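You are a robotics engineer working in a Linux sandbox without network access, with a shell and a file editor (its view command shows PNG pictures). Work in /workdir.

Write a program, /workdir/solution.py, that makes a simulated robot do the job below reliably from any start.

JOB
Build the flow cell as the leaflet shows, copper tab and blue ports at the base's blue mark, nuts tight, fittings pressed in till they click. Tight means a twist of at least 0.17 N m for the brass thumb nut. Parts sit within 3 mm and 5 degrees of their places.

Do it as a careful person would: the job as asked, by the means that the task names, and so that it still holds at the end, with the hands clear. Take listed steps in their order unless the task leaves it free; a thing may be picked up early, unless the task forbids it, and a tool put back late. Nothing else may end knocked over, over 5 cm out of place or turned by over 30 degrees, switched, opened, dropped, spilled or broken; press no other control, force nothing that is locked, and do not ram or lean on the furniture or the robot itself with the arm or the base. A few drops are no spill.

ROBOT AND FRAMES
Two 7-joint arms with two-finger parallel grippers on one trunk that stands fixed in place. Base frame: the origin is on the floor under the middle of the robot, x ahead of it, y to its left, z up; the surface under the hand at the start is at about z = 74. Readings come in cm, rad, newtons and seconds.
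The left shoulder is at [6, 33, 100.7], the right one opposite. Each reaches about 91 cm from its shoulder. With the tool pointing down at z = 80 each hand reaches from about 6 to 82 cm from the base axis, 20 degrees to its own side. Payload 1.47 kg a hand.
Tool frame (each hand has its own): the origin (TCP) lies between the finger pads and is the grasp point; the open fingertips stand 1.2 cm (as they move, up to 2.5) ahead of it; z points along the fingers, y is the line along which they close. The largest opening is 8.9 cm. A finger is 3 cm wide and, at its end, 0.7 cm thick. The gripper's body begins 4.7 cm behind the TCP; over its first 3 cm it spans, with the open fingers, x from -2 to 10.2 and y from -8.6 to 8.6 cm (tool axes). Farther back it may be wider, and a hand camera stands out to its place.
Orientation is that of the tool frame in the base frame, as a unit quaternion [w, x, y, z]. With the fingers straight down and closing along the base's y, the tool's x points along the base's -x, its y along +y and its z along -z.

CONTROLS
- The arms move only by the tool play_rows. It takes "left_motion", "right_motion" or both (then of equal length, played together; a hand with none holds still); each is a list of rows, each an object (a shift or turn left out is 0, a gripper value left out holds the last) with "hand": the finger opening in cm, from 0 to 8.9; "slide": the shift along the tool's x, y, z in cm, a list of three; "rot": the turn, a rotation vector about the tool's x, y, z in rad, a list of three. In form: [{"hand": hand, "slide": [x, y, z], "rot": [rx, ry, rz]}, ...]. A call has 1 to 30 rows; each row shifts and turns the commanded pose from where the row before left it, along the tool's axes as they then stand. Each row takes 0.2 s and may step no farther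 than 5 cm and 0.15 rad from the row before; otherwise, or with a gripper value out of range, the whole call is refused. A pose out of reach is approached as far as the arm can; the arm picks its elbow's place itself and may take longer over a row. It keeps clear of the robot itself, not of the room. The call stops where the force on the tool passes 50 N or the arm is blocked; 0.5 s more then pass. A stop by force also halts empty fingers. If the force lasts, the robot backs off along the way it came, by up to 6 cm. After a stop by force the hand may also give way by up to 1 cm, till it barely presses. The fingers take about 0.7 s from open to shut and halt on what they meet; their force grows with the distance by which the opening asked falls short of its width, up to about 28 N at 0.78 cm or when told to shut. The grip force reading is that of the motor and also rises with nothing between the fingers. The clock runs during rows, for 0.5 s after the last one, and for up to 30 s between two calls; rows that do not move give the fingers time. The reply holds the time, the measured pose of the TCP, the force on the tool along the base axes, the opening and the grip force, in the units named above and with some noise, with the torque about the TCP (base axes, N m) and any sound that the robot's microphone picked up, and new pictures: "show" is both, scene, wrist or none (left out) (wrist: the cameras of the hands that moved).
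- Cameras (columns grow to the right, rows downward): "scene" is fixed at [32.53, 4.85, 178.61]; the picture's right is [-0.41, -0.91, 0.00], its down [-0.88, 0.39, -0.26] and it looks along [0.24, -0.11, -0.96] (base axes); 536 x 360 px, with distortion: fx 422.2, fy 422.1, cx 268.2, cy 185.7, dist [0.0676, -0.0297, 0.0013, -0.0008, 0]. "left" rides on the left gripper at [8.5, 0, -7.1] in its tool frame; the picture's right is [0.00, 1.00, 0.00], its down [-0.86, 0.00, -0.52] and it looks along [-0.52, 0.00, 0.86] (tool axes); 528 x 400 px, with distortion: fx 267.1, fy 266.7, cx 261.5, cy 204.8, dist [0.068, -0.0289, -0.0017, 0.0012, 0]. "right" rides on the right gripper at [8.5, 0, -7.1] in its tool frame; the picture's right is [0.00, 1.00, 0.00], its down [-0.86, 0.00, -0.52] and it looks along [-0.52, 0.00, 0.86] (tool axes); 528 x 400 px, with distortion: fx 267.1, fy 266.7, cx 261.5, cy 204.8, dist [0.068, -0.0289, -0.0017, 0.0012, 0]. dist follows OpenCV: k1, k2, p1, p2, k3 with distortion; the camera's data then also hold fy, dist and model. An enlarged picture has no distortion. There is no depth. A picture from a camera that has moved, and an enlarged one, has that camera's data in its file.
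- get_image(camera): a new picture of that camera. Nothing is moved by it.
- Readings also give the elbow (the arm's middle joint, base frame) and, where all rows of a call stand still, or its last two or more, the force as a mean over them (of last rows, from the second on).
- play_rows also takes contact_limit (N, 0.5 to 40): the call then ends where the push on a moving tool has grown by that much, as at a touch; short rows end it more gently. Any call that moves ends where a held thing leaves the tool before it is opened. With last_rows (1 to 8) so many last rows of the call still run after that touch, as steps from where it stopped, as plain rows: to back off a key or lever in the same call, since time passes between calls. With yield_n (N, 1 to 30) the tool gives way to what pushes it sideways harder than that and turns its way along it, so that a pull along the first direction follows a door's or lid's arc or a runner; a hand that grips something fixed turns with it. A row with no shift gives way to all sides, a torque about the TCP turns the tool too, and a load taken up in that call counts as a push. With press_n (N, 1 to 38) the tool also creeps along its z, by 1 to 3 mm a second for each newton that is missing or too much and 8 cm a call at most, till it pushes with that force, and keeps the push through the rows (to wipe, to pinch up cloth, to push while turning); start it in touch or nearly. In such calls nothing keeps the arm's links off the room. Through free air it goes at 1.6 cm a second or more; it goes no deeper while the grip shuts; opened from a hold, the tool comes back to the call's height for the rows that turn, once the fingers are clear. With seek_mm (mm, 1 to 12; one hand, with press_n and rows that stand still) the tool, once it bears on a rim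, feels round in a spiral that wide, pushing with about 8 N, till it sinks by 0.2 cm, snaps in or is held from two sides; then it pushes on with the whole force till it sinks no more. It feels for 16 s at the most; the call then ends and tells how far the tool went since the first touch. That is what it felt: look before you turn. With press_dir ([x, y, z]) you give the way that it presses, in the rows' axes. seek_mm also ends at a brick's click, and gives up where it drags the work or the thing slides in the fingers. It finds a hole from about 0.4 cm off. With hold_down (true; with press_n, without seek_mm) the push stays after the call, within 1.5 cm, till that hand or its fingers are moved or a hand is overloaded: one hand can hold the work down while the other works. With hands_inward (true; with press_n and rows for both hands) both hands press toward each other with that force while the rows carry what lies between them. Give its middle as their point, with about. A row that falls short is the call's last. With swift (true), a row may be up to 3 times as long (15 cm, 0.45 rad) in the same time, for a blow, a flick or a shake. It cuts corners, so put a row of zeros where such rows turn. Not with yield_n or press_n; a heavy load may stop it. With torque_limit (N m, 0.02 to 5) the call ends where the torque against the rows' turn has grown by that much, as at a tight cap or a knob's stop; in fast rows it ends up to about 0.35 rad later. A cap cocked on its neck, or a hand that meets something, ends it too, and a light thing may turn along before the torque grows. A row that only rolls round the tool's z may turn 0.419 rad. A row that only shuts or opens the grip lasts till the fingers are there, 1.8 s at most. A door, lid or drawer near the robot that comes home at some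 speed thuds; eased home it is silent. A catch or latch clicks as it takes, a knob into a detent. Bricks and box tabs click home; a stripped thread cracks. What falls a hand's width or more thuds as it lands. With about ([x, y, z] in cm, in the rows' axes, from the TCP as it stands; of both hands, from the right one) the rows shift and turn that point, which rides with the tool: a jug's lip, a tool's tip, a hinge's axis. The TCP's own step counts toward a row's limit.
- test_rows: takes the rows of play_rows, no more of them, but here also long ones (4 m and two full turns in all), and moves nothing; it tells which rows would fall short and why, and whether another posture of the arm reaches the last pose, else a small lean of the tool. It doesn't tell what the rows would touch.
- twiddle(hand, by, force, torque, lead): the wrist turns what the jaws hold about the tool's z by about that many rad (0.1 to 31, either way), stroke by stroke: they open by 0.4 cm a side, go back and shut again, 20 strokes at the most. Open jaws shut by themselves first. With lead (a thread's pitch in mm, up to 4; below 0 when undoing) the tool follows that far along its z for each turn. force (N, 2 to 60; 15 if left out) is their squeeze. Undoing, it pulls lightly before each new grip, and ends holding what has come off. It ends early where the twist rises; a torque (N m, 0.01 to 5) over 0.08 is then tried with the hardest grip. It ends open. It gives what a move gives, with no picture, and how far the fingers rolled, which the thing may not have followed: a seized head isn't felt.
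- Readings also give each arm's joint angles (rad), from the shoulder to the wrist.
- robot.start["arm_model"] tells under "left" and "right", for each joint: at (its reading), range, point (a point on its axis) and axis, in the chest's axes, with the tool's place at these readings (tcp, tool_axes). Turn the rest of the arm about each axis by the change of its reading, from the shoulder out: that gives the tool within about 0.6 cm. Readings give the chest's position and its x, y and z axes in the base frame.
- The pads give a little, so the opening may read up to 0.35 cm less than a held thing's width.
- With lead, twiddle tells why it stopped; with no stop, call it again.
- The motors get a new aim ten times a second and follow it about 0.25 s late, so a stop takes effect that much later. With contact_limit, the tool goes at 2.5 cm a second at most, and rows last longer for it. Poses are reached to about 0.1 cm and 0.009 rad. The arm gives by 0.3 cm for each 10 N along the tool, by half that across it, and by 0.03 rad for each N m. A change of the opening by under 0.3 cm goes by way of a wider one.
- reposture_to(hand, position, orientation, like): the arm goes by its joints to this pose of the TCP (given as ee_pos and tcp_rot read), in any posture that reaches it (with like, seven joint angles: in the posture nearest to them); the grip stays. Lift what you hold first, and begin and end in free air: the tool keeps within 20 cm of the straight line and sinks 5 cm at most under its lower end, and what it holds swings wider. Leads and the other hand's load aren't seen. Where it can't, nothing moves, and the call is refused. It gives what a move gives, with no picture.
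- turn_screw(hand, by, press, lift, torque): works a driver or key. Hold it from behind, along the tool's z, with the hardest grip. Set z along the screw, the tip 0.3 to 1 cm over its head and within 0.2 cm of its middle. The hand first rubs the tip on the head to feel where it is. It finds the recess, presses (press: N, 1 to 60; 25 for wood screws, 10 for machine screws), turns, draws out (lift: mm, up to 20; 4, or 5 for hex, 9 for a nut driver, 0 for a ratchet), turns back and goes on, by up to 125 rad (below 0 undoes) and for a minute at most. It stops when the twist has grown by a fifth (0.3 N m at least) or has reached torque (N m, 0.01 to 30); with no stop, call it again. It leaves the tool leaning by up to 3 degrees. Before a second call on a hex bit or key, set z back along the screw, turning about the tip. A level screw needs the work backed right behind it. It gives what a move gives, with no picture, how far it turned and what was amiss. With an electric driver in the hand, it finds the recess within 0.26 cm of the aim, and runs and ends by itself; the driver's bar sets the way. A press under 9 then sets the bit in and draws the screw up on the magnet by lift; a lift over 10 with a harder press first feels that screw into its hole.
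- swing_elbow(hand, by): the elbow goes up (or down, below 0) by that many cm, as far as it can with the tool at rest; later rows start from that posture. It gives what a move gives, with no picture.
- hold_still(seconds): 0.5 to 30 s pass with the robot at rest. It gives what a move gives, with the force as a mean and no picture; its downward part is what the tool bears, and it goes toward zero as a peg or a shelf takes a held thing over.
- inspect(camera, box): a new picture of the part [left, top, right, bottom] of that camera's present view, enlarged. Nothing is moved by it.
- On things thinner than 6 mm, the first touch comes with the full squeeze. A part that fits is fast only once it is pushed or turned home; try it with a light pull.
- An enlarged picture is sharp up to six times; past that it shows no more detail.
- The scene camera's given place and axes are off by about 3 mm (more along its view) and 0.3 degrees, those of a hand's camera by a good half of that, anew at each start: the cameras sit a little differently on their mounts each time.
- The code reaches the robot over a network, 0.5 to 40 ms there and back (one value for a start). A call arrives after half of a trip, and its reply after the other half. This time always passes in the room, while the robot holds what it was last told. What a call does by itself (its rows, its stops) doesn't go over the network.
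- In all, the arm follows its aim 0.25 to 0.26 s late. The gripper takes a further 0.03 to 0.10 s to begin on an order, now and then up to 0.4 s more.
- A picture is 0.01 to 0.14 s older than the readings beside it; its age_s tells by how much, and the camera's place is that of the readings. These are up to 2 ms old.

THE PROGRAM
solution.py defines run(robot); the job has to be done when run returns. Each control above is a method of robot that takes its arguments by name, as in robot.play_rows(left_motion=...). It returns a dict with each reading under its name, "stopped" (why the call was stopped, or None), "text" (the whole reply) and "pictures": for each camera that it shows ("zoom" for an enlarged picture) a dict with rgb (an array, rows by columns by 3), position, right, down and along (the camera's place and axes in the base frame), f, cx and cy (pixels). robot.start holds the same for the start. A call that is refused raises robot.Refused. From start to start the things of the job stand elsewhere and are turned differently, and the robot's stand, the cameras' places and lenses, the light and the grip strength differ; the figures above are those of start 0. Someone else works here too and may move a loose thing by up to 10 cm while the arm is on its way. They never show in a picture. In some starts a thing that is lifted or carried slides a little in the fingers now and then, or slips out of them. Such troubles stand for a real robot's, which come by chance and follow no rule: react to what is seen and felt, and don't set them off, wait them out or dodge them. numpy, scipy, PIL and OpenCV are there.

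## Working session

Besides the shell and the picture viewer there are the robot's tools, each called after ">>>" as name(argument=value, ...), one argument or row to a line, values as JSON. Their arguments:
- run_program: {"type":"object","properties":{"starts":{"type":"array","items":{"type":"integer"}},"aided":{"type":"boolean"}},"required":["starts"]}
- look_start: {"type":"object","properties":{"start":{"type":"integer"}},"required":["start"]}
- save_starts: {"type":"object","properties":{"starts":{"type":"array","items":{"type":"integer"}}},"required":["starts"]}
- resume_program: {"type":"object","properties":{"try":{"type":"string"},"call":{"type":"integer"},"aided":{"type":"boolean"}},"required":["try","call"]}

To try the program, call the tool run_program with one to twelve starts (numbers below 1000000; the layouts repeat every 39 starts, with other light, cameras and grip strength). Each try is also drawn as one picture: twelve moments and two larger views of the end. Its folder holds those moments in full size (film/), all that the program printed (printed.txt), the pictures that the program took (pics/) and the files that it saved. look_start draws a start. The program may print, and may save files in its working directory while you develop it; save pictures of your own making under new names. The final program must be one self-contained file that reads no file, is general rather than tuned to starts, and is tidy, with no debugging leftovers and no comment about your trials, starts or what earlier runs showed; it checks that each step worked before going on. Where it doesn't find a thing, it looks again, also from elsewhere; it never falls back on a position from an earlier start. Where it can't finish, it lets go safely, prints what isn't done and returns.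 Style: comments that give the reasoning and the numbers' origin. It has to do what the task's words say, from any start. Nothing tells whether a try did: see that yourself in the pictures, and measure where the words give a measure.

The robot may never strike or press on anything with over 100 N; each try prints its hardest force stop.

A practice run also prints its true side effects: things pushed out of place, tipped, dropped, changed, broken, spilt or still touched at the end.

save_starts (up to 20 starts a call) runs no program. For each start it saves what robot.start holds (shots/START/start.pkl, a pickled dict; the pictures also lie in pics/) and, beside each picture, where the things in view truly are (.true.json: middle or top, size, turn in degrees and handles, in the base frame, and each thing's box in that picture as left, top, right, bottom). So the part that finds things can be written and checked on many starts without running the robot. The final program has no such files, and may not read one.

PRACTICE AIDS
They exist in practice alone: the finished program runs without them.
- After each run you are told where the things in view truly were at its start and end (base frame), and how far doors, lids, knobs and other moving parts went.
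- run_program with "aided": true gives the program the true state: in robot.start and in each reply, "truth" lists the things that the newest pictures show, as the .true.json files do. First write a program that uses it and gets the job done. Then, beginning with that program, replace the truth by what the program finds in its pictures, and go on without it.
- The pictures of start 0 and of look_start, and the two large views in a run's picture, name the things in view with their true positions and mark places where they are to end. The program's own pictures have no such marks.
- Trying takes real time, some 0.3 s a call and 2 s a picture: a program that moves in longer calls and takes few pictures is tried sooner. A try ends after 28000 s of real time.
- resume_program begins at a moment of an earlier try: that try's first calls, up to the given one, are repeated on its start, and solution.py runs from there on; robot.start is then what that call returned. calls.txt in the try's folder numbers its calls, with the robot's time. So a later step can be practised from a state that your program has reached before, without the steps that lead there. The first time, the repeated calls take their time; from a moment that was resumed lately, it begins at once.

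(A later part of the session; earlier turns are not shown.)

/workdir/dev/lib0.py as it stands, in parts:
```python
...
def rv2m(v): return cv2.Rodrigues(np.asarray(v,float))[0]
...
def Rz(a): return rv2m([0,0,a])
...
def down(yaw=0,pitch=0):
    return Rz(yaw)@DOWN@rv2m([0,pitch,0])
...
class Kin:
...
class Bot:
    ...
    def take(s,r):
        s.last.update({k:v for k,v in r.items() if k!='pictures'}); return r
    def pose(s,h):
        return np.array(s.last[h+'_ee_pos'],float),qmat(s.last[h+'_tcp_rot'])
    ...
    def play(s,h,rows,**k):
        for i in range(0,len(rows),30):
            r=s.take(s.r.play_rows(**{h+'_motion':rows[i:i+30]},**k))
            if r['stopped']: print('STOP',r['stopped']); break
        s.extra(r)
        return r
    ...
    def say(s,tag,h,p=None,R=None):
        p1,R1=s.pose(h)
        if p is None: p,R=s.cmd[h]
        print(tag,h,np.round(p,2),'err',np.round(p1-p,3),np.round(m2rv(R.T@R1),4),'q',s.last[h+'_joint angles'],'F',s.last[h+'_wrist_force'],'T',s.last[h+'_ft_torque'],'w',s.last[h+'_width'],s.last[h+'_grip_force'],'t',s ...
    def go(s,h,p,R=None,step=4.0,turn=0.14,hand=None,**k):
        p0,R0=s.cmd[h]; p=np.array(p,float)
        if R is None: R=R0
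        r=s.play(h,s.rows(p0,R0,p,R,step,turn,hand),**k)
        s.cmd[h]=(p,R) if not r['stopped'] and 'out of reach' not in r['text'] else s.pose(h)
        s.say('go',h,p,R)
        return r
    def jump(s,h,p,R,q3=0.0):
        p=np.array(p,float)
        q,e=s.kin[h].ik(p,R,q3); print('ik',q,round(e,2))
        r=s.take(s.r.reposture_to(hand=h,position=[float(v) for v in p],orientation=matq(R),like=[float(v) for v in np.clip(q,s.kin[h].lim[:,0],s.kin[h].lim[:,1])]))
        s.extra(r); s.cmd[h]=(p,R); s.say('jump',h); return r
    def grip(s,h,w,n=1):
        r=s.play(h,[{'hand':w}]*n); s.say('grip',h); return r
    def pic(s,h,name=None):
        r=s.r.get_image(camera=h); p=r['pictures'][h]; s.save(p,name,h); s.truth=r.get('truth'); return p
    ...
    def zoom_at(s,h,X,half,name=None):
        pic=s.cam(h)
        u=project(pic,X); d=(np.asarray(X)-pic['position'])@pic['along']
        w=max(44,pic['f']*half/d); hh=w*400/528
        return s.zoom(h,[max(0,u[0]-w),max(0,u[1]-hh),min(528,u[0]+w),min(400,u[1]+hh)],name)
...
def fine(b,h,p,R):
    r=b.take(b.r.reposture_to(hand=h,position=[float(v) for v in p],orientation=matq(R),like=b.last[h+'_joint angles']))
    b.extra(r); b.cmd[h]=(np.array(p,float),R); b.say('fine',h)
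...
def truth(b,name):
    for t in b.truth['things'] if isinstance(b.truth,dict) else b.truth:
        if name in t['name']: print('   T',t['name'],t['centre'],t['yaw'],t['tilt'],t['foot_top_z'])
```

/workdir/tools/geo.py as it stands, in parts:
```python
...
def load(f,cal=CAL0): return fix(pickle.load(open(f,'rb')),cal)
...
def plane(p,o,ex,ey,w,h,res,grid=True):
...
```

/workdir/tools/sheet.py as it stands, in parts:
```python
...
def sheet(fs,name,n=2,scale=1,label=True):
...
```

View /workdir/runs/010_start0/film.png

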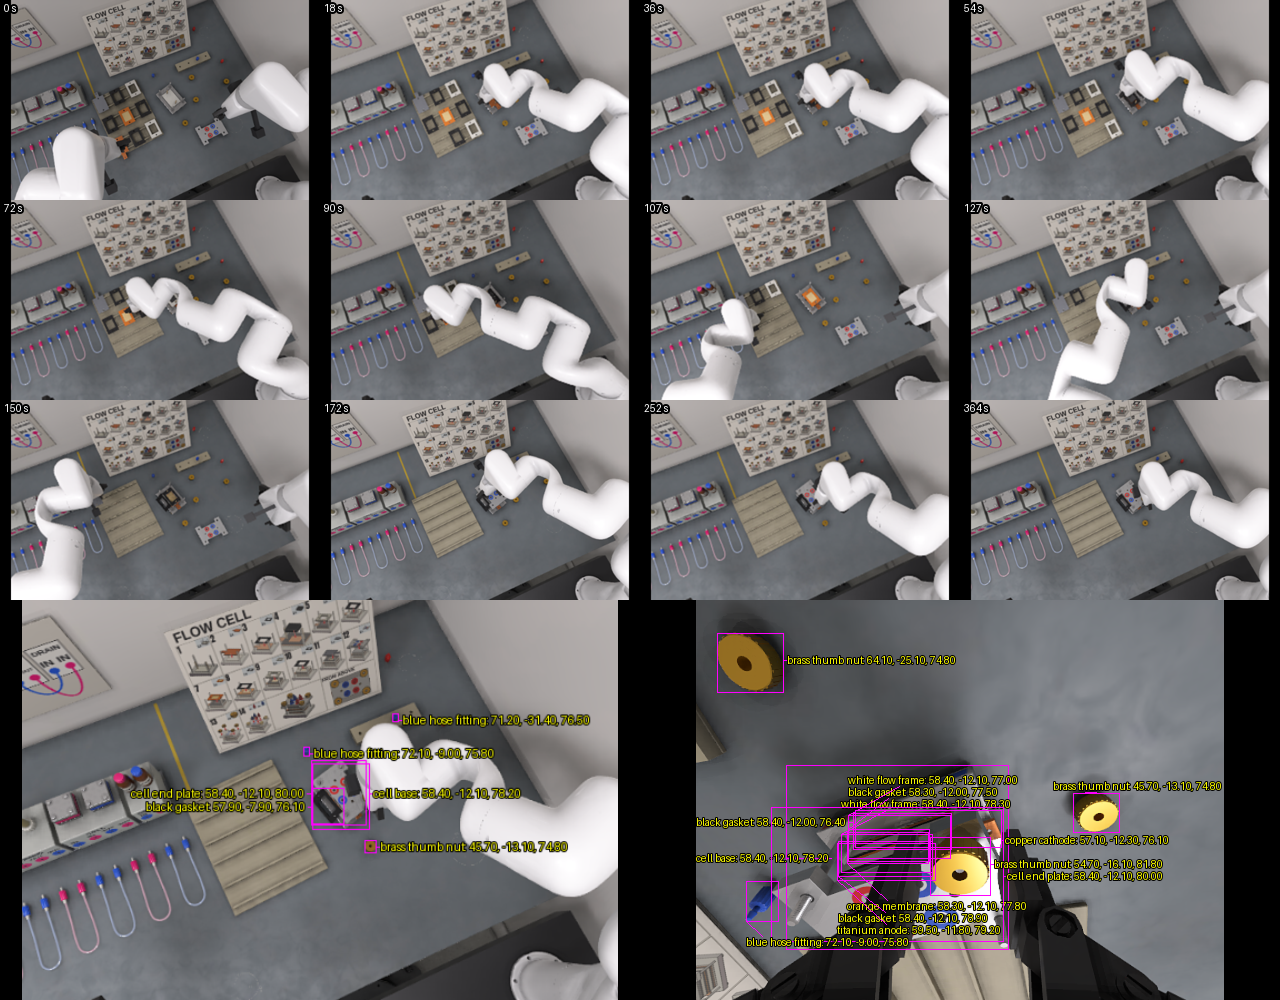

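```bash
cd /workdir; ls runs/010_start0/pics runs/009_start0/pics; grep -n "left" runs/009_start0/printed.txt | cut -c1-250 | sed -n 1,16p; cat tools/sheet.py tools/pk.py
```

```text
runs/009_start0/pics:
000_left.json
000_left.png
000_right.json
000_right.png
000_scene.json
000_scene.png
016_zoom.json
016_zoom.png
030_zoom.json
030_zoom.png
045_zoom.json
045_zoom.png
059_zoom.json
059_zoom.png
074_zoom.json
074_zoom.png
089_zoom.json
089_zoom.png
105_zoom.json
105_zoom.png
118_zoom.json
118_zoom.png
132_zoom.json
132_zoom.png
146_zoom.json
146_zoom.png
161_zoom.json
161_zoom.png
162_scene.json
162_scene.png

runs/010_start0/pics:
163_scene.json
163_scene.png
172_zoom.json
172_zoom.png
173_scene.json
173_scene.png
181_zoom.json
181_zoom.png
184_right.json
184_right.png
187_right.json
187_right.png
188_zoom.json
188_zoom.png
191_right.json
191_right.png
192_zoom.json
192_zoom.png
194_right.json
194_right.png
195_zoom.json
195_zoom.png
198_right.json
198_right.png
199_zoom.json
199_zoom.png
201_right.json
201_right.png
202_zoom.json
202_zoom.png
2:jump left [ 30.  35. 105.] err [ 0.01  0.   -0.03] [0.003 0.003 0.001] q [-0.106, -0.836, 0.012, 2.475, 0.012, 1.501, -1.672] F [-0.8, -1.3, 0.9] T [-0.03, 0.0, -0.02] w 8.86 0.1 t 1.9
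92:jump left [58.4 17.5 88. ] err [-0.02  0.05  0.01] [ 0.002  0.    -0.002] q [0.264, 0.34, 0.024, 1.859, -0.009, 0.941, -2.796] F [0.2, -0.3, -0.3] T [-0.02, 0.01, -0.01] w 8.86 0.0 t 101.8
93:go left [58.4 17.5 79.4] err [-0.27 -0.05  0.07] [0.002 0.    0.   ] q [0.257, 0.475, 0.037, 1.932, -0.023, 0.735, -2.784] F [0.7, -0.4, 0.5] T [-0.02, 0.02, 0.01] w 6.4 0.1 t 103.7
94:go left [58.4 17.5 77.4] err [-0.24 -0.04  0.01] [ 0.002  0.    -0.002] q [0.253, 0.517, 0.038, 1.936, -0.028, 0.689, -2.78] F [0.6, -0.3, -0.5] T [0.01, 0.0, -0.01] w 6.4 0.0 t 105.0
95:grip left [58.4 17.5 77.4] err [-0.24 -0.05  0.01] [0.002 0.    0.   ] q [0.253, 0.517, 0.038, 1.936, -0.028, 0.689, -2.78] F [0.4, 0.7, 0.2] T [0.03, 0.0, 0.02] w 4.99 24.4 t 106.0
96:go left [58.4 17.5 78.9] err [-0.24 -0.03  0.07] [ 0.002  0.    -0.002] q [0.25, 0.487, 0.042, 1.932, -0.028, 0.723, -2.78] F [0.4, 0.1, -0.2] T [-0.01, -0.04, -0.02] w 4.99 24.4 t 106.9
97:go left [58.4 17.5 88. ] err [-0.3   0.07  0.12] [ 0.002  0.002 -0.002] q [0.23, 0.332, 0.063, 1.868, -0.024, 0.942, -2.784] F [0.3, -0.1, 0.1] T [0.0, -0.01, 0.05] w 4.99 25.0 t 108.0
99:jump left [ 58.36 -12.06  88.  ] err [ 0.   -0.01 -0.08] [ 0.002 -0.002  0.001] q [0.698, 0.911, 0.024, 0.937, -0.019, 1.292, -2.162] F [0.1, -0.5, -0.9] T [-0.01, 0.0, 0.04] w 4.99 25.0 t 109.8
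100:go left [ 58.36 -12.06  83.1 ] err [-0.01  0.   -0.01] [ 0.004 -0.002  0.001] q [0.693, 0.942, 0.031, 1.021, -0.026, 1.175, -2.159] F [-0.5, -0.1, 0.1] T [-0.01, -0.01, -0.02] w 4.99 24.7 t 110.7
101:STOP stopped in row 5 (left hand): the force on the tool changed by as much as was asked; the commanded pose now lies on the row's line, as far along as the tool got
102:   | stopped in row 5 (left hand): the force on the tool changed by as much as was asked; the commanded pose now lies on the row's line, as far along as the tool got
103:go left [ 58.36 -12.06  80.25] err [-0.1  -0.07  1.82] [0.002 0.    0.001] q [0.693, 0.956, 0.037, 1.026, -0.031, 1.159, -2.155] F [-0.7, 1.6, 0.3] T [0.02, 0.06, 0.04] w 4.99 25.1 t 112.2
104:grip left [ 58.26 -12.13  82.07] err [ 0.09 -0.06  0.03] [0. 0. 0.] q [0.693, 0.96, 0.035, 1.019, -0.031, 1.161, -2.155] F [-0.5, -0.3, 0.1] T [0.02, -0.03, -0.01] w 5.97 0.1 t 113.1
105:go left [ 58.36 -12.06  88.  ] err [ 0.1   0.18 -0.15] [0. 0. 0.] q [0.684, 0.908, 0.045, 0.946, -0.037, 1.286, -2.159] F [0.5, -0.4, -0.1] T [-0.02, 0.02, 0.01] w 5.97 0.1 t 114.0
108:jump left [69.7  2.1 86. ] err [0.01 0.07 0.01] [0. 0. 0.] q [0.421, 1.056, 0.077, 0.735, -0.068, 1.353, -2.616] F [0.1, 0.0, 0.2] T [0.02, 0.04, 0.0] w 5.97 0.1 t 115.4
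109:go left [69.7   2.1  79.75] err [-0.17  0.02  0.14] [ 0.    -0.002  0.   ] q [0.442, 1.079, 0.024, 0.867, -0.023, 1.196, -2.628] F [0.5, 0.3, 0.3] T [0.0, 0.03, 0.0] w 6.38 0.1 t 116.3
import sys
from PIL import Image, ImageDraw
def sheet(fs,name,n=2,scale=1,label=True):
    ims=[Image.open(f).convert('RGB') if isinstance(f,str) else Image.fromarray(f) for f in fs]
    if scale!=1: ims=[i.resize((int(i.width*scale),int(i.height*scale)),Image.LANCZOS) for i in ims]
    W=max(i.width for i in ims);H=max(i.height for i in ims)
    s=Image.new('RGB',(W*n,H*((len(ims)+n-1)//n)))
    for k,i in enumerate(ims):
        if label and isinstance(fs[k],str): ImageDraw.Draw(i).text((2,2),fs[k][-32:],fill=(255,255,0))
        s.paste(i,((k%n)*W,(k//n)*H))
    s.save(name)
if __name__=='__main__':
    sheet(sys.argv[4:],sys.argv[1],int(sys.argv[2]),float(sys.argv[3]))
import sys,pickle
sys.path.insert(0,'tools')
from sheet import sheet
sheet([pickle.load(open(f,'rb'))['rgb'] for f in sys.argv[4:]],sys.argv[1],int(sys.argv[2]),float(sys.argv[3]))
```

```bash
cd /workdir; python tools/pk.py /tmp/a.png 3 0.8 runs/009_start0/mem_done.pkl runs/009_start0/g3_done.pkl runs/009_start0/f2_done.pkl runs/009_start0/g4_done.pkl runs/009_start0/an_done.pkl runs/010_start0/end.pkl
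```

```text
(no output)
```

View /tmp/a.png

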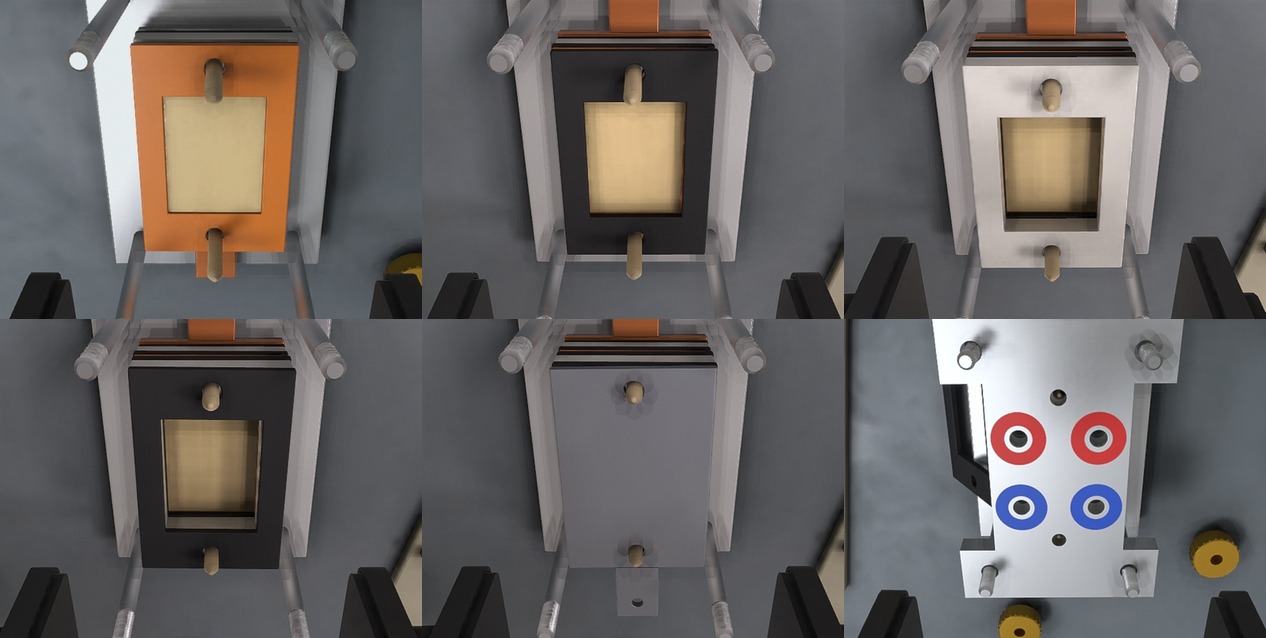

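```bash
cd /workdir; ls runs/005_start0/*.pkl; cat > /tmp/f.py <<'E'
exec(open('/workdir/tools/geo.py').read())
ims=[]
for n,X in (('fit',[72.1,-9.0,75.8]),('hold0',[71.2,-31.4,76.5]),('hold1',[71.2,-31.4,76.5])):
    p=load(f'runs/005_start0/{n}.pkl'); X=np.array(X)
    d=X-p['position']; print(n,p['position'],d,p['f'])
    ex=np.cross([0,0,1],-d); ex/=np.linalg.norm(ex)
    ims.append(p['rgb']); ims.append(cv2.resize(plane(p,X,ex,[0,0,1],3,3,0.015),(400,400)))
sheet(ims,'/tmp/a.png',2,1)
E
python /tmp/f.py; cat shots/1/pics/*scene.true.json | python -c "
import json,sys
d=json.load(sys.stdin)
for t in (d['things'] if isinstance(d,dict) else d):
    if 'fitt' in t['name']: print(t)"
```

```text
runs/005_start0/base0.pkl
runs/005_start0/base1.pkl
runs/005_start0/base2.pkl
runs/005_start0/base3.pkl
runs/005_start0/base4.pkl
runs/005_start0/end0.pkl
runs/005_start0/end1.pkl
runs/005_start0/end2.pkl
runs/005_start0/end3.pkl
runs/005_start0/end4.pkl
runs/005_start0/fit.pkl
runs/005_start0/fitf.pkl
runs/005_start0/hold0.pkl
runs/005_start0/hold0f.pkl
runs/005_start0/hold1.pkl
runs/005_start0/hold1f.pkl
runs/005_start0/label.pkl
runs/005_start0/rack0.pkl
runs/005_start0/rack0f.pkl
runs/005_start0/rack1.pkl
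runs/005_start0/rack1f.pkl
fit [59.839 -6.567 94.449] [ 12.261  -2.433 -18.649] 1269.6
hold0 [ 60.614 -22.757  96.958] [ 10.586  -8.643 -20.458] 713.6
hold1 [ 64.095 -12.919  93.96 ] [  7.105 -18.481 -17.46 ] 709.0
```

View /tmp/a.png

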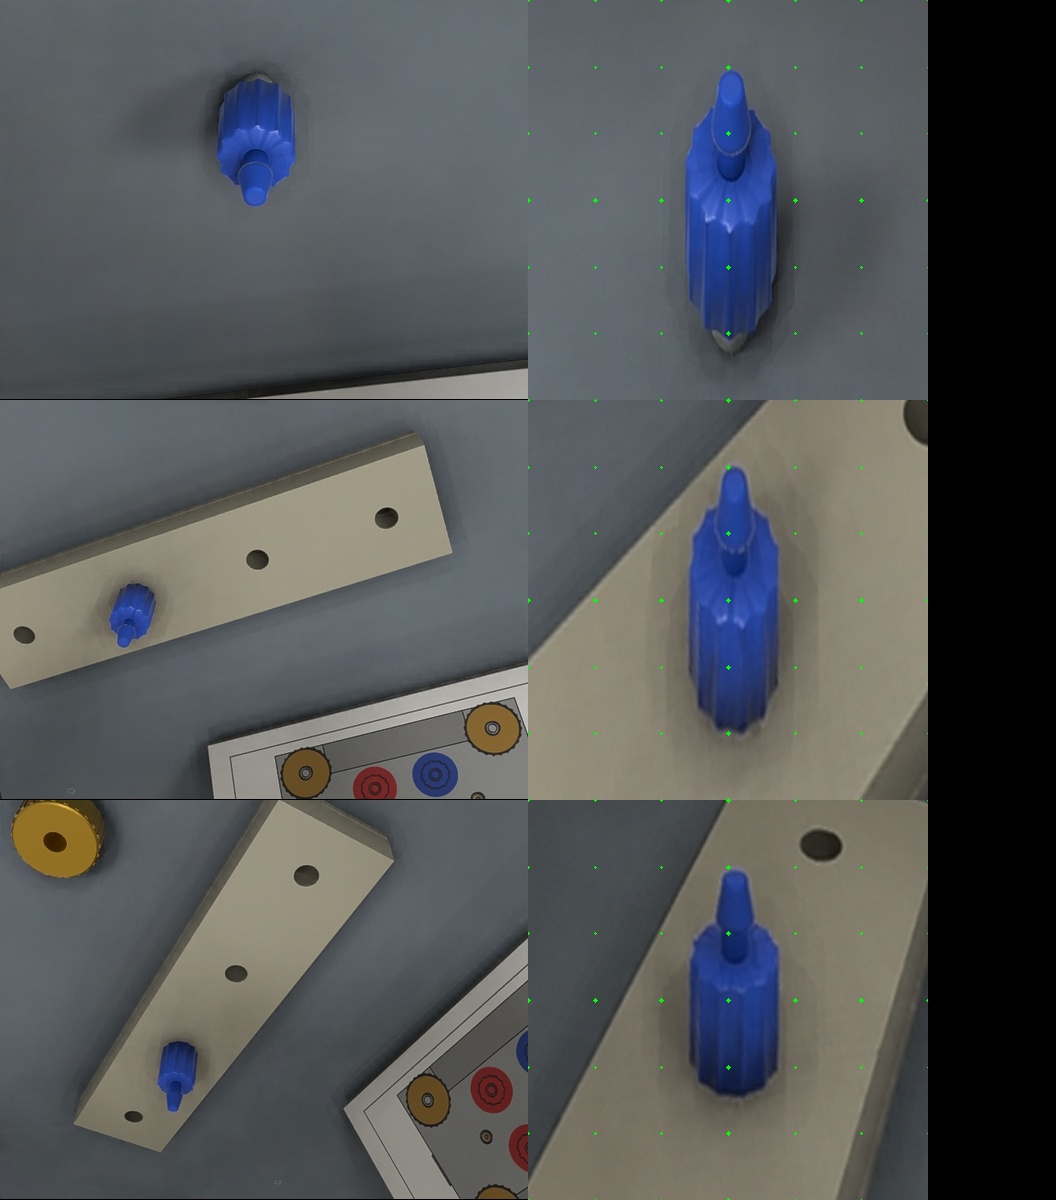

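```bash
cd /workdir; cat > dev/e7.py <<'E'
def ray(p,u):
    d=p['along']+p['right']*(u[0]-p['cx'])/p['f']+p['down']*(u[1]-p['cy'])/p['f']; return d/np.linalg.norm(d)
def fixp(p,x=np.array([-0.107,0.084,-0.099,-0.375e-3,-0.923e-3,0.353e-3])):
    A=np.stack([p['right'],p['down'],p['along']],1); A2=A@rv2m(x[3:6])
    return dict(p,position=p['position']+A@x[:3],right=A2[:,0],down=A2[:,1],along=A2[:,2])
def rings(p,z):
    p=fixp(p); a=p['rgb'].astype(float); out={}
    for n,m in(('b',a[...,2]-a[...,0]>60),('r',a[...,0]-a[...,1]>70)):
        k,l,st,c=cv2.connectedComponentsWithStats(m.astype(np.uint8)); out[n]=[]
        for i in np.argsort(-st[1:,4])[:2]+1:
            cs=max(cv2.findContours((l==i).astype(np.uint8),0,1)[0],key=len)[:,0]
            P=np.array([p['position']+ray(p,u)*(z-p['position'][2])/ray(p,u)[2] for u in cs])[:,:2]
            s=np.linalg.lstsq(np.c_[2*P,np.ones(len(P))],(P**2).sum(1),rcond=None)[0]; out[n].append(s[:2]); print(n,s[:2],np.sqrt(s[2]+s[:2]@s[:2]))
    return out
def run(robot):
    b=Bot(robot); t0=time.time(); D=np.radians; h='right'
    st=pickle.load(open('/workdir/shots/0/start.pkl','rb')); b.kin={k:Kin(st,k) for k in('left','right')}
    B=np.array([58.43,-12.02]); M=Rz(D(15))[:2,:2]
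    R=down(D(195)); b.cmd[h]=(np.array([58.36,-12.06,88]),R)
    b.go(h,[58.7,-11.9,86],hand=7); b.go(h,[58.7,-11.9,84.5],yield_n=10,step=0.5); b.grip(h,4.5)
    b.go(h,[58.7,-11.9,85.4],yield_n=10,step=0.5); b.go(h,[*B,85.4],yield_n=10,step=0.5)
    b.go(h,[*B,82.1],yield_n=10,step=0.5,contact_limit=10); b.grip(h,6.5); b.go(h,[*B,92]); p=b.zoom_at(h,[*B,81],5,'end')
    b.pic(h); truth(b,'plate')
    top=[t for t in b.truth if 'end plate' in t['name']][0]['foot_top_z'][1] if not isinstance(b.truth,dict) else [t for t in b.truth['things'] if 'end plate' in t['name']][0]['foot_top_z'][1]
    ports=rings(p,top)['b']
    for k,(xy,zm) in enumerate((([72.1,-9.0],75.8),([71.2,-31.4],76.5))):
        R=down(D(195))
        b.jump(h,[*xy,84],R); b.go(h,[*xy,84],hand=3.2); b.zoom_at(h,[*xy,zm],3,f'pre{k}'); fine(b,h,[*xy,82],R)
        b.go(h,[*xy,zm-0.7+2.5],yield_n=10,step=0.5); b.grip(h,0.5); b.go(h,[*xy,84],yield_n=10,step=1)
        pos,_=b.pose(h); b.zoom_at(h,pos-[0,0,1.8],3,f'held{k}'); b.pic(h); truth(b,'fitting')
        b.go(h,[66,xy[1],89]); P=ports[k]
        b.jump(h,[*P,89],R); fine(b,h,[*P,top+4.2],R); b.zoom_at(h,[*P,top+1],3,f'over{k}'); b.pic(h); truth(b,'fitting')
        r=b.go(h,[*P,top+2.3],yield_n=10,step=0.2,contact_limit=3); b.pic(h); truth(b,'fitting')
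        for f in (6,12,18,24,32):
            r=b.play(h,[{}]*5,press_n=f); b.say(f'press{f}',h); 
            if 'click' in r['text']: print(r.keys()); break
        b.cmd[h]=b.pose(h); b.pic(h); truth(b,'fitting'); b.zoom_at(h,[*P,top+1],3,f'in{k}')
        r=b.go(h,b.pose(h)[0]+[0,0,0.5],step=0.1,contact_limit=5); b.pic(h); truth(b,'fitting')
        b.grip(h,2.0); b.go(h,[*P,90],yield_n=10); b.zoom_at(h,[*P,top+1],4,f'done{k}'); b.pic(h); truth(b,'fitting')
E
cat dev/lib0.py dev/e7.py > solution.py
```

```text
(no output)
```

>>> resume_program(
  try="009_start0",
  call=136,
  aided=true,
)

```text
start 0: the program ran to its end; ended at 231 s after 68 calls; force stops 0; side effects: none; picture: runs/011_start0/film.png
truly, at the start (base frame, cm): cell base middle [58.4, -12.0, 78.2], turned 15.0 degrees; copper cathode middle [46.8, 16.8, 75.6], turned -177.0 degrees; black gasket middle [48.5, 8.9, 75.6], turned -177.0 degrees; white flow frame middle [69.7, 2.1, 75.9], turned 3.0 degrees; black gasket middle [59.4, 1.5, 75.6], turned 3.0 degrees; orange membrane middle [58.9, 9.5, 75.6], turned 3.0 degrees; black gasket middle [69.3, 10.1, 75.6], turned 3.0 degrees; white flow frame middle [49.0, 0.9, 75.9], turned -177.0 degrees; black gasket middle [58.4, 17.5, 75.6], turned 3.0 degrees; titanium anode middle [70.0, 18.2, 75.6], turned 3.0 degrees; carbon felt pad middle [49.4, -41.2, 74.5], turned -83.0 degrees; cell end plate middle [37.9, -22.1, 74.7], turned 92.0 degrees; brass thumb nut middle [45.7, -13.1, 74.8], turned 9.0 degrees; brass thumb nut middle [53.5, -22.2, 74.8], turned 69.0 degrees; brass thumb nut middle [64.1, -25.1, 74.8], turned 36.0 degrees; brass thumb nut middle [55.8, -39.1, 74.8], turned 66.0 degrees
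truly, at the end (base frame, cm): cell base middle [58.4, -12.0, 78.2], turned 15.0 degrees; black gasket middle [57.9, -8.0, 76.1], turned 15.0 degrees; titanium anode middle [59.6, -11.7, 79.2], turned 15.0 degrees; cell end plate middle [58.4, -12.1, 80.0], turned 15.0 degrees; brass thumb nut middle [45.7, -13.1, 74.8], turned 9.0 degrees; brass thumb nut middle [53.5, -22.2, 74.8], turned 69.0 degrees; brass thumb nut middle [64.1, -25.1, 74.8], turned 36.0 degrees; brass thumb nut middle [55.8, -39.1, 74.8], turned 66.0 degrees; blue hose fitting middle [57.4, -13.9, 81.8], turned -150.0 degrees; blue hose fitting middle [56.6, -11.0, 81.6], turned 90.0 degrees; red hose fitting middle [65.5, -41.7, 75.8], turned -5.0 degrees; red hose fitting middle [86.5, -37.1, 75.8], turned -156.0 degrees; ribbed parts board middle [58.9, 9.5, 74.7], turned -87.0 degrees; fitting holder middle [71.1, -29.2, 74.8], turned -90.0 degrees; flow cell leaflet middle [89.3, -11.4, 87.3], turned -91.0 degrees; blue luer plug middle [62.8, 24.3, 74.6], turned -90.0 degrees
2.6 t 222.0
press12 right [ 56.6  -10.93  83.41] err [ 0.05  0.03 -0.03] [-0.     0.002  0.004] q [0.482, 0.429, -0.079, 1.874, 0.045, 0.836, 0.119] F [-3.5, -0.9, 12.0] T [-0.02, 0.14, -0.05] w 1.24 22.5 t 223.5
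press18 right [ 56.6  -10.93  83.41] err [ 0.13  0.02 -0.17] [-0.003  0.006  0.002] q [0.482, 0.433, -0.079, 1.874, 0.044, 0.829, 0.122] F [-4.7, -2.1, 16.7] T [-0.08, 0.08, 0.01] w 1.24 22.3 t 225.1
press24 right [ 56.6  -10.93  83.41] err [ 0.14  0.05 -0.22] [-0.004  0.003  0.002] q [0.482, 0.436, -0.079, 1.873, 0.042, 0.829, 0.122] F [-6.9, -1.9, 24.6] T [-0.17, 0.26, 0.0] w 1.24 22.3 t 226.6
press32 right [ 56.6  -10.93  83.41] err [ 0.14  0.06 -0.24] [-0.004  0.003  0.002] q [0.483, 0.438, -0.079, 1.871, 0.04, 0.831, 0.126] F [-12.8, -4.0, 31.7] T [-0.3, 0.31, -0.01] w 1.24 22.4 t 228.1
   T blue hose fitting [57.4, -13.8, 81.6] -163.0 1 [79.8, 83.4]
   T blue hose fitting [56.7, -10.9, 81.6] 90.0 0 [79.7, 83.4]
   T red hose fitting [86.5, -37.1, 75.8] -156.0 0 [74.0, 77.6]
   T fitting holder [71.1, -29.2, 74.8] -90.0 0 [74.0, 75.6]
STOP stopped in row 2 (right hand): the force on the tool changed by as much as was asked; the commanded pose now lies on the row's line, as far along as the tool got
   | heard: pop
   | stopped in row 2 (right hand): the force on the tool changed by as much as was asked; the commanded pose now lies on the row's line, as far along as the tool got
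go right [ 56.74 -10.87  83.67] err [-0.11 -0.08 -0.45] [-0.    -0.     0.002] q [0.482, 0.429, -0.077, 1.88, 0.037, 0.829, 0.127] F [-0.5, 0.3, 2.0] T [-0.06, 0.04, 0.0] w 1.24 22.4 t 229.1
   T blue hose fitting [57.3, -13.9, 81.6] -163.0 0 [79.8, 83.4]
   T blue hose fitting [56.6, -11.0, 81.6] 90.0 0 [79.8, 83.4]
   T red hose fitting [86.5, -37.1, 75.8] -156.0 0 [74.0, 77.6]
   T fitting holder [71.1, -29.2, 74.8] -90.0 0 [74.0, 75.6]
grip right [ 56.63 -10.95  83.22] err [-0.04  0.08  0.05] [ 0.004  0.003 -0.002] q [0.478, 0.426, -0.073, 1.885, 0.044, 0.824, 0.124] F [0.2, 0.3, 1.9] T [-0.07, 0.01, -0.04] w 1.98 0.1 t 230.4
go right [ 56.5 -11.   90. ] err [-0.047  0.017 -0.13 ] [ 0.003 -0.006  0.   ] q [0.478, 0.332, -0.075, 1.817, 0.03, 0.995, 0.133] F [0.2, -0.2, -0.8] T [-0.02, -0.05, -0.01] w 1.98 0.0 t 231.3
   T blue hose fitting [57.4, -13.9, 81.8] -150.0 0 [80.0, 83.6]
   T blue hose fitting [56.6, -11.0, 81.6] 90.0 0 [79.8, 83.4]
   T red hose fitting [86.5, -37.1, 75.8] -156.0 0 [74.0, 77.6]
   T fitting holder [71.1, -29.2, 74.8] -90.0 0 [74.0, 75.6]
```

```bash
cd /workdir; grep -v "^ik\|holder\|red hose" runs/011_start0/printed.txt | sed -e 's/ q \[[^]]*\]//' | cut -c1-190 | sed -n 8,100p; cd runs/011_start0; python ../../tools/pk.py /tmp/a.png 4 0.6 pre0.pkl held0.pkl over0.pkl in0.pkl done0.pkl held1.pkl in1.pkl done1.pkl 2>&1 | tail -1; cd ../..;  python tools/pk.py /tmp/a.png 4 0.7 runs/011_start0/{pre0,held0,over0,in0,done0,held1,in1,done1}.pkl
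```

```text
go right [ 58.43 -12.02  82.1 ] err [ 0.09 -0.08  2.27] [-0.001  0.004 -0.003] F [0.7, 0.0, -2.6] T [0.02, -0.01, -0.01] w 5.4 25.1 t 177.7
grip right [ 58.52 -12.1   84.37] err [0.01 0.01 0.01] [-0.     0.002 -0.   ] F [-0.4, 0.6, 0.1] T [-0.03, -0.05, -0.01] w 6.44 0.1 t 178.6
go right [ 58.43 -12.02  92.  ] err [ 0.02 -0.02  0.07] [-0.     0.002 -0.   ] F [0.3, 0.7, 0.1] T [-0.01, 0.01, 0.02] w 6.44 0.1 t 179.7
   T cell end plate [58.4, -12.0, 80.0] 15.0 0 [79.3, 80.7]
b [ 57.277 -13.92 ] 1.0397669685464637
b [ 56.497 -10.997] 1.0374565671932117
r [ 60.099 -13.163] 1.0343654956040893
r [ 59.319 -10.241] 1.0318540317238927
jump right [72.1 -9.  84. ] err [-0.04  0.05 -0.04] [ 0.001 -0.004  0.003] F [-0.5, -0.3, -0.7] T [-0.01, -0.04, 0.0] w 6.44 0.1 t 181.5
go right [72.1 -9.  84. ] err [-0.05  0.02  0.01] [ 0.001 -0.004  0.003] F [0.5, -0.6, -0.8] T [-0.03, 0.0, 0.0] w 3.16 0.0 t 182.7
fine right [72.1 -9.  82. ] err [ 0.1  -0.03  0.04] [ 0.001 -0.004  0.003] F [-0.2, -0.6, -0.5] T [0.03, 0.0, 0.01] w 3.16 0.0 t 183.5
go right [72.1 -9.  77.6] err [0.02 0.03 0.  ] [ 0.001 -0.004  0.003] F [-0.5, -0.6, 0.2] T [0.03, 0.0, -0.03] w 3.16 0.1 t 185.8
grip right [72.1 -9.  77.6] err [0.03 0.03 0.  ] [ 0.001 -0.004  0.003] F [0.7, 0.2, 1.2] T [0.0, 0.02, 0.0] w 1.27 22.2 t 187.4
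go right [72.1 -9.  84. ] err [ 0.02  0.01 -0.06] [ 0.001 -0.004  0.003] F [0.5, 0.6, -0.4] T [0.01, -0.01, 0.01] w 1.27 22.1 t 189.3
   T blue hose fitting [72.0, -9.0, 82.1] -163.0 0 [80.3, 83.9]
   T blue hose fitting [71.2, -31.4, 76.5] 90.0 0 [74.7, 78.3]
go right [66. -9. 89.] err [-0.02 -0.15 -0.12] [ 0.001 -0.004  0.003] F [-0.1, 0.1, 0.5] T [0.01, 0.02, 0.0] w 1.27 22.4 t 190.4
jump right [ 57.28 -13.92  89.  ] err [-0.037 -0.06  -0.01 ] [-0.     0.002 -0.001] F [-0.4, -0.3, 0.3] T [-0.02, -0.01, -0.02] w 1.27 21.9 t 191.8
fine right [ 57.28 -13.92  84.9 ] err [0.073 0.02  0.02 ] [-0.     0.002 -0.003] F [0.1, -0.8, 0.1] T [-0.02, 0.02, 0.02] w 1.27 22.0 t 192.6
   T blue hose fitting [57.2, -13.9, 83.1] -163.0 0 [81.3, 84.9]
   T blue hose fitting [71.2, -31.4, 76.5] 90.0 0 [74.7, 78.3]
STOP stopped in row 5 (right hand): the force on the tool changed by as much as was asked; the commanded pose now lies on the row's line, as far along as the tool got
   | stopped in row 5 (right hand): the force on the tool changed by as much as was asked; the commanded pose now lies on the row's line, as far along as the tool got
go right [ 57.28 -13.92  83.  ] err [0.053 0.01  1.27 ] [-0.     0.002 -0.003] F [1.1, 0.9, 0.6] T [-0.01, 0.01, 0.03] w 1.27 22.3 t 194.2
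   T blue hose fitting [57.3, -13.9, 82.5] -163.0 0 [80.7, 84.3]
   T blue hose fitting [71.2, -31.4, 76.5] 90.0 0 [74.7, 78.3]
   | heard: snap
press6 right [ 57.33 -13.91  84.27] err [ 0.08  0.05 -0.84] [-0.001  0.004 -0.   ] F [0.8, 0.4, 4.2] T [0.04, 0.04, 0.02] w 1.27 22.0 t 195.7
press12 right [ 57.33 -13.91  84.27] err [ 0.15  0.05 -0.86] [-0.001  0.004 -0.   ] F [-2.4, -0.7, 12.6] T [-0.01, 0.13, -0.02] w 1.27 22.4 t 197.2
press18 right [ 57.33 -13.91  84.27] err [ 0.25  0.06 -1.02] [0.001 0.01  0.002] F [-3.0, -1.9, 16.6] T [-0.01, 0.05, 0.0] w 1.27 22.0 t 198.8
press24 right [ 57.33 -13.91  84.27] err [ 0.25  0.07 -1.11] [ 0.003  0.006 -0.002] F [-6.9, -2.8, 23.8] T [-0.01, 0.31, 0.03] w 1.27 22.0 t 200.3
press32 right [ 57.33 -13.91  84.27] err [ 0.26  0.07 -1.13] [ 0.003  0.004 -0.002] F [-11.6, -4.9, 32.4] T [0.0, 0.47, 0.04] w 1.27 22.2 t 201.8
   T blue hose fitting [57.5, -13.9, 81.6] -162.0 0 [79.7, 83.4]
   T blue hose fitting [71.2, -31.4, 76.5] 90.0 0 [74.7, 78.3]
STOP stopped in row 2 (right hand): the force on the tool changed by as much as was asked; the commanded pose now lies on the row's line, as far along as the tool got
   | heard: pop
   | stopped in row 2 (right hand): the force on the tool changed by as much as was asked; the commanded pose now lies on the row's line, as far along as the tool got
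go right [ 57.59 -13.84  83.64] err [-0.11 -0.03 -0.4 ] [-0.     0.002 -0.   ] F [-0.3, 0.6, 1.7] T [0.01, 0.02, -0.02] w 1.27 22.2 t 202.8
   T blue hose fitting [57.4, -13.9, 81.6] -162.0 0 [79.8, 83.4]
   T blue hose fitting [71.2, -31.4, 76.5] 90.0 0 [74.7, 78.3]
grip right [ 57.48 -13.87  83.24] err [-0.09 -0.1   0.01] [-0.005 -0.005  0.002] F [1.7, 0.4, 1.6] T [0.02, -0.04, -0.04] w 1.97 0.0 t 203.7
go right [ 57.28 -13.92  90.  ] err [-0.217  0.03  -0.2  ] [-0.007 -0.007 -0.   ] F [0.1, -0.2, -2.0] T [0.03, 0.0, 0.04] w 1.97 0.1 t 204.6
   T blue hose fitting [57.3, -13.8, 81.6] -162.0 0 [79.8, 83.4]
   T blue hose fitting [71.2, -31.4, 76.5] 90.0 0 [74.7, 78.3]
jump right [ 71.2 -31.4  84. ] err [-0.02  0.1   0.01] [0.    0.    0.001] F [-0.8, -0.2, 0.6] T [-0.01, -0.02, -0.03] w 1.97 0.1 t 206.7
go right [ 71.2 -31.4  84. ] err [-0.05  0.02  0.02] [0.    0.    0.001] F [-0.5, -0.5, -0.4] T [-0.02, -0.01, -0.01] w 3.15 0.1 t 208.4
fine right [ 71.2 -31.4  82. ] err [ 0.01  0.01 -0.02] [0.    0.    0.001] F [-0.6, 0.0, -0.3] T [-0.03, -0.03, -0.03] w 3.15 0.2 t 209.2
go right [ 71.2 -31.4  78.3] err [-0.02 -0.01 -0.01] [0.    0.    0.001] F [0.2, 0.4, 0.0] T [-0.01, 0.0, -0.02] w 3.15 0.1 t 211.3
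grip right [ 71.2 -31.4  78.3] err [-0.03 -0.01 -0.01] [0.    0.    0.001] F [-0.1, -0.8, -0.2] T [-0.02, 0.01, -0.01] w 1.24 22.4 t 212.9
go right [ 71.2 -31.4  84. ] err [-0.02  0.01 -0.02] [0.    0.    0.001] F [-0.9, -0.6, 0.0] T [0.01, -0.02, 0.01] w 1.24 22.2 t 214.7
   T blue hose fitting [57.3, -13.8, 81.6] -162.0 0 [79.8, 83.4]
go right [ 66.  -31.4  89. ] err [0.05 0.01 0.23] [0.    0.    0.001] F [0.9, 0.9, 0.3] T [-0.03, 0.02, -0.03] w 1.24 22.0 t 215.8
jump right [ 56.5 -11.   89. ] err [-0.037  0.047 -0.01 ] [0.    0.    0.001] F [0.0, 1.2, -1.1] T [-0.02, -0.01, 0.03] w 1.24 22.3 t 217.1
fine right [ 56.5 -11.   84.9] err [-0.037 -0.053 -0.05 ] [0.    0.    0.001] F [0.3, -0.5, -0.3] T [0.01, -0.01, -0.01] w 1.24 22.2 t 218.0
   T blue hose fitting [57.3, -13.8, 81.6] -162.0 0 [79.8, 83.4]
   T blue hose fitting [56.4, -11.0, 83.1] 90.0 1 [81.2, 84.9]
STOP stopped in row 10 (right hand): the force on the tool changed by as much as was asked; the commanded pose now lies on the row's line, as far along as the tool got
   | heard: snap
   | stopped in row 10 (right hand): the force on the tool changed by as much as was asked; the commanded pose now lies on the row's line, as far along as the tool got
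go right [ 56.5 -11.   83. ] err [0.103 0.067 0.41 ] [ 0.002  0.002 -0.001] F [2.0, 0.6, -1.6] T [0.1, -0.04, -0.01] w 1.24 22.0 t 220.5
   T blue hose fitting [57.3, -13.8, 81.6] -162.0 0 [79.8, 83.4]
   T blue hose fitting [56.6, -10.9, 81.6] 90.0 0 [79.8, 83.4]
press6 right [ 56.6  -10.93  83.41] err [ 0.02  0.02 -0.02] [-0.    -0.     0.002] F [-2.3, -0.9, 7.1] T [-0.04, 0.07, 0.02] w 1.24 22.6 t 222.0
press12 right [ 56.6  -10.93  83.41] err [ 0.05  0.03 -0.03] [-0.     0.002  0.004] F [-3.5, -0.9, 12.0] T [-0.02, 0.14, -0.05] w 1.24 22.5 t 223.5
press18 right [ 56.6  -10.93  83.41] err [ 0.13  0.02 -0.17] [-0.003  0.006  0.002] F [-4.7, -2.1, 16.7] T [-0.08, 0.08, 0.01] w 1.24 22.3 t 225.1
press24 right [ 56.6  -10.93  83.41] err [ 0.14  0.05 -0.22] [-0.004  0.003  0.002] F [-6.9, -1.9, 24.6] T [-0.17, 0.26, 0.0] w 1.24 22.3 t 226.6
press32 right [ 56.6  -10.93  83.41] err [ 0.14  0.06 -0.24] [-0.004  0.003  0.002] F [-12.8, -4.0, 31.7] T [-0.3, 0.31, -0.01] w 1.24 22.4 t 228.1
   T blue hose fitting [57.4, -13.8, 81.6] -163.0 1 [79.8, 83.4]
   T blue hose fitting [56.7, -10.9, 81.6] 90.0 0 [79.7, 83.4]
STOP stopped in row 2 (right hand): the force on the tool changed by as much as was asked; the commanded pose now lies on the row's line, as far along as the tool got
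   | heard: pop
   | stopped in row 2 (right hand): the force on the tool changed by as much as was asked; the commanded pose now lies on the row's line, as far along as the tool got
go right [ 56.74 -10.87  83.67] err [-0.11 -0.08 -0.45] [-0.    -0.     0.002] F [-0.5, 0.3, 2.0] T [-0.06, 0.04, 0.0] w 1.24 22.4 t 229.1
   T blue hose fitting [57.3, -13.9, 81.6] -163.0 0 [79.8, 83.4]
   T blue hose fitting [56.6, -11.0, 81.6] 90.0 0 [79.8, 83.4]
grip right [ 56.63 -10.95  83.22] err [-0.04  0.08  0.05] [ 0.004  0.003 -0.002] F [0.2, 0.3, 1.9] T [-0.07, 0.01, -0.04] w 1.98 0.1 t 230.4
go right [ 56.5 -11.   90. ] err [-0.047  0.017 -0.13 ] [ 0.003 -0.006  0.   ] F [0.2, -0.2, -0.8] T [-0.02, -0.05, -0.01] w 1.98 0.0 t 231.3
   T blue hose fitting [57.4, -13.9, 81.8] -150.0 0 [80.0, 83.6]
   T blue hose fitting [56.6, -11.0, 81.6] 90.0 0 [79.8, 83.4]
```

View /tmp/a.png

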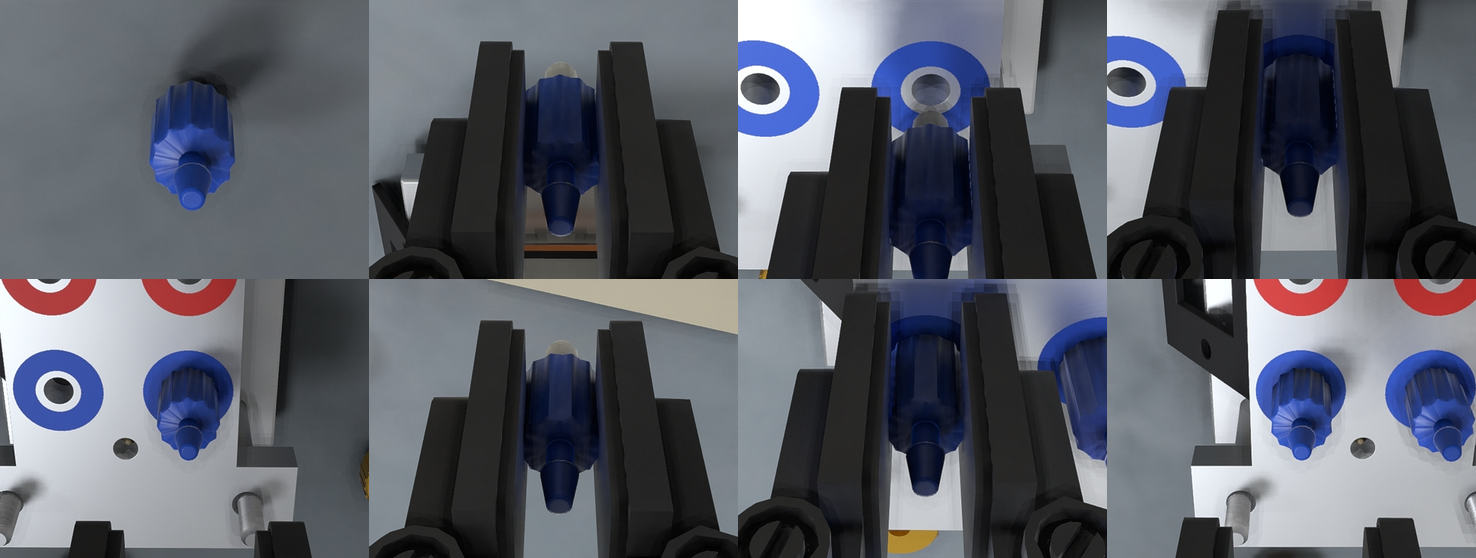

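```bash
cd /workdir; python - <<'E'
s=open('dev/e7.py').read()
i=s.index("        r=b.go(h,[*P,top+2.3]")
s=s[:i]+'''        def st(tag,r):
            print('##',tag,np.round(b.pose(h)[0]-[*P,top],2),r['right_wrist_force'],[l for l in r['text'].split('\\n') if 'heard' in l])
        def step(dz,n,tag,dx=0):
            for i in range(n):
                st(tag,b.take(robot.play_rows(right_motion=[{'slide':[dx,0,dz]},{},{},{}])))
        b.go(h,[*P,top+3.2],yield_n=3,step=0.2,contact_limit=5)
        if k==0:
            step(0.1,8,'down'); step(-0.1,8,'up'); step(0.1,8,'down'); step(0.1,4,'hard'); step(-0.1,7,'up')
            b.grip(h,2.0); b.go(h,[*P,90],yield_n=10)
        else:
            step(0.1,7,'down'); step(0,5,'side',0.1); step(0,5,'back',-0.1); step(0.1,2,'down')
            b.grip(h,2.0); b.go(h,[*P,90],yield_n=10)
        b.pic(h); truth(b,'blue h')
'''
open('dev/e8.py','w').write(s)
E
cat dev/lib0.py dev/e8.py > solution.py
```

```text
(no output)
```

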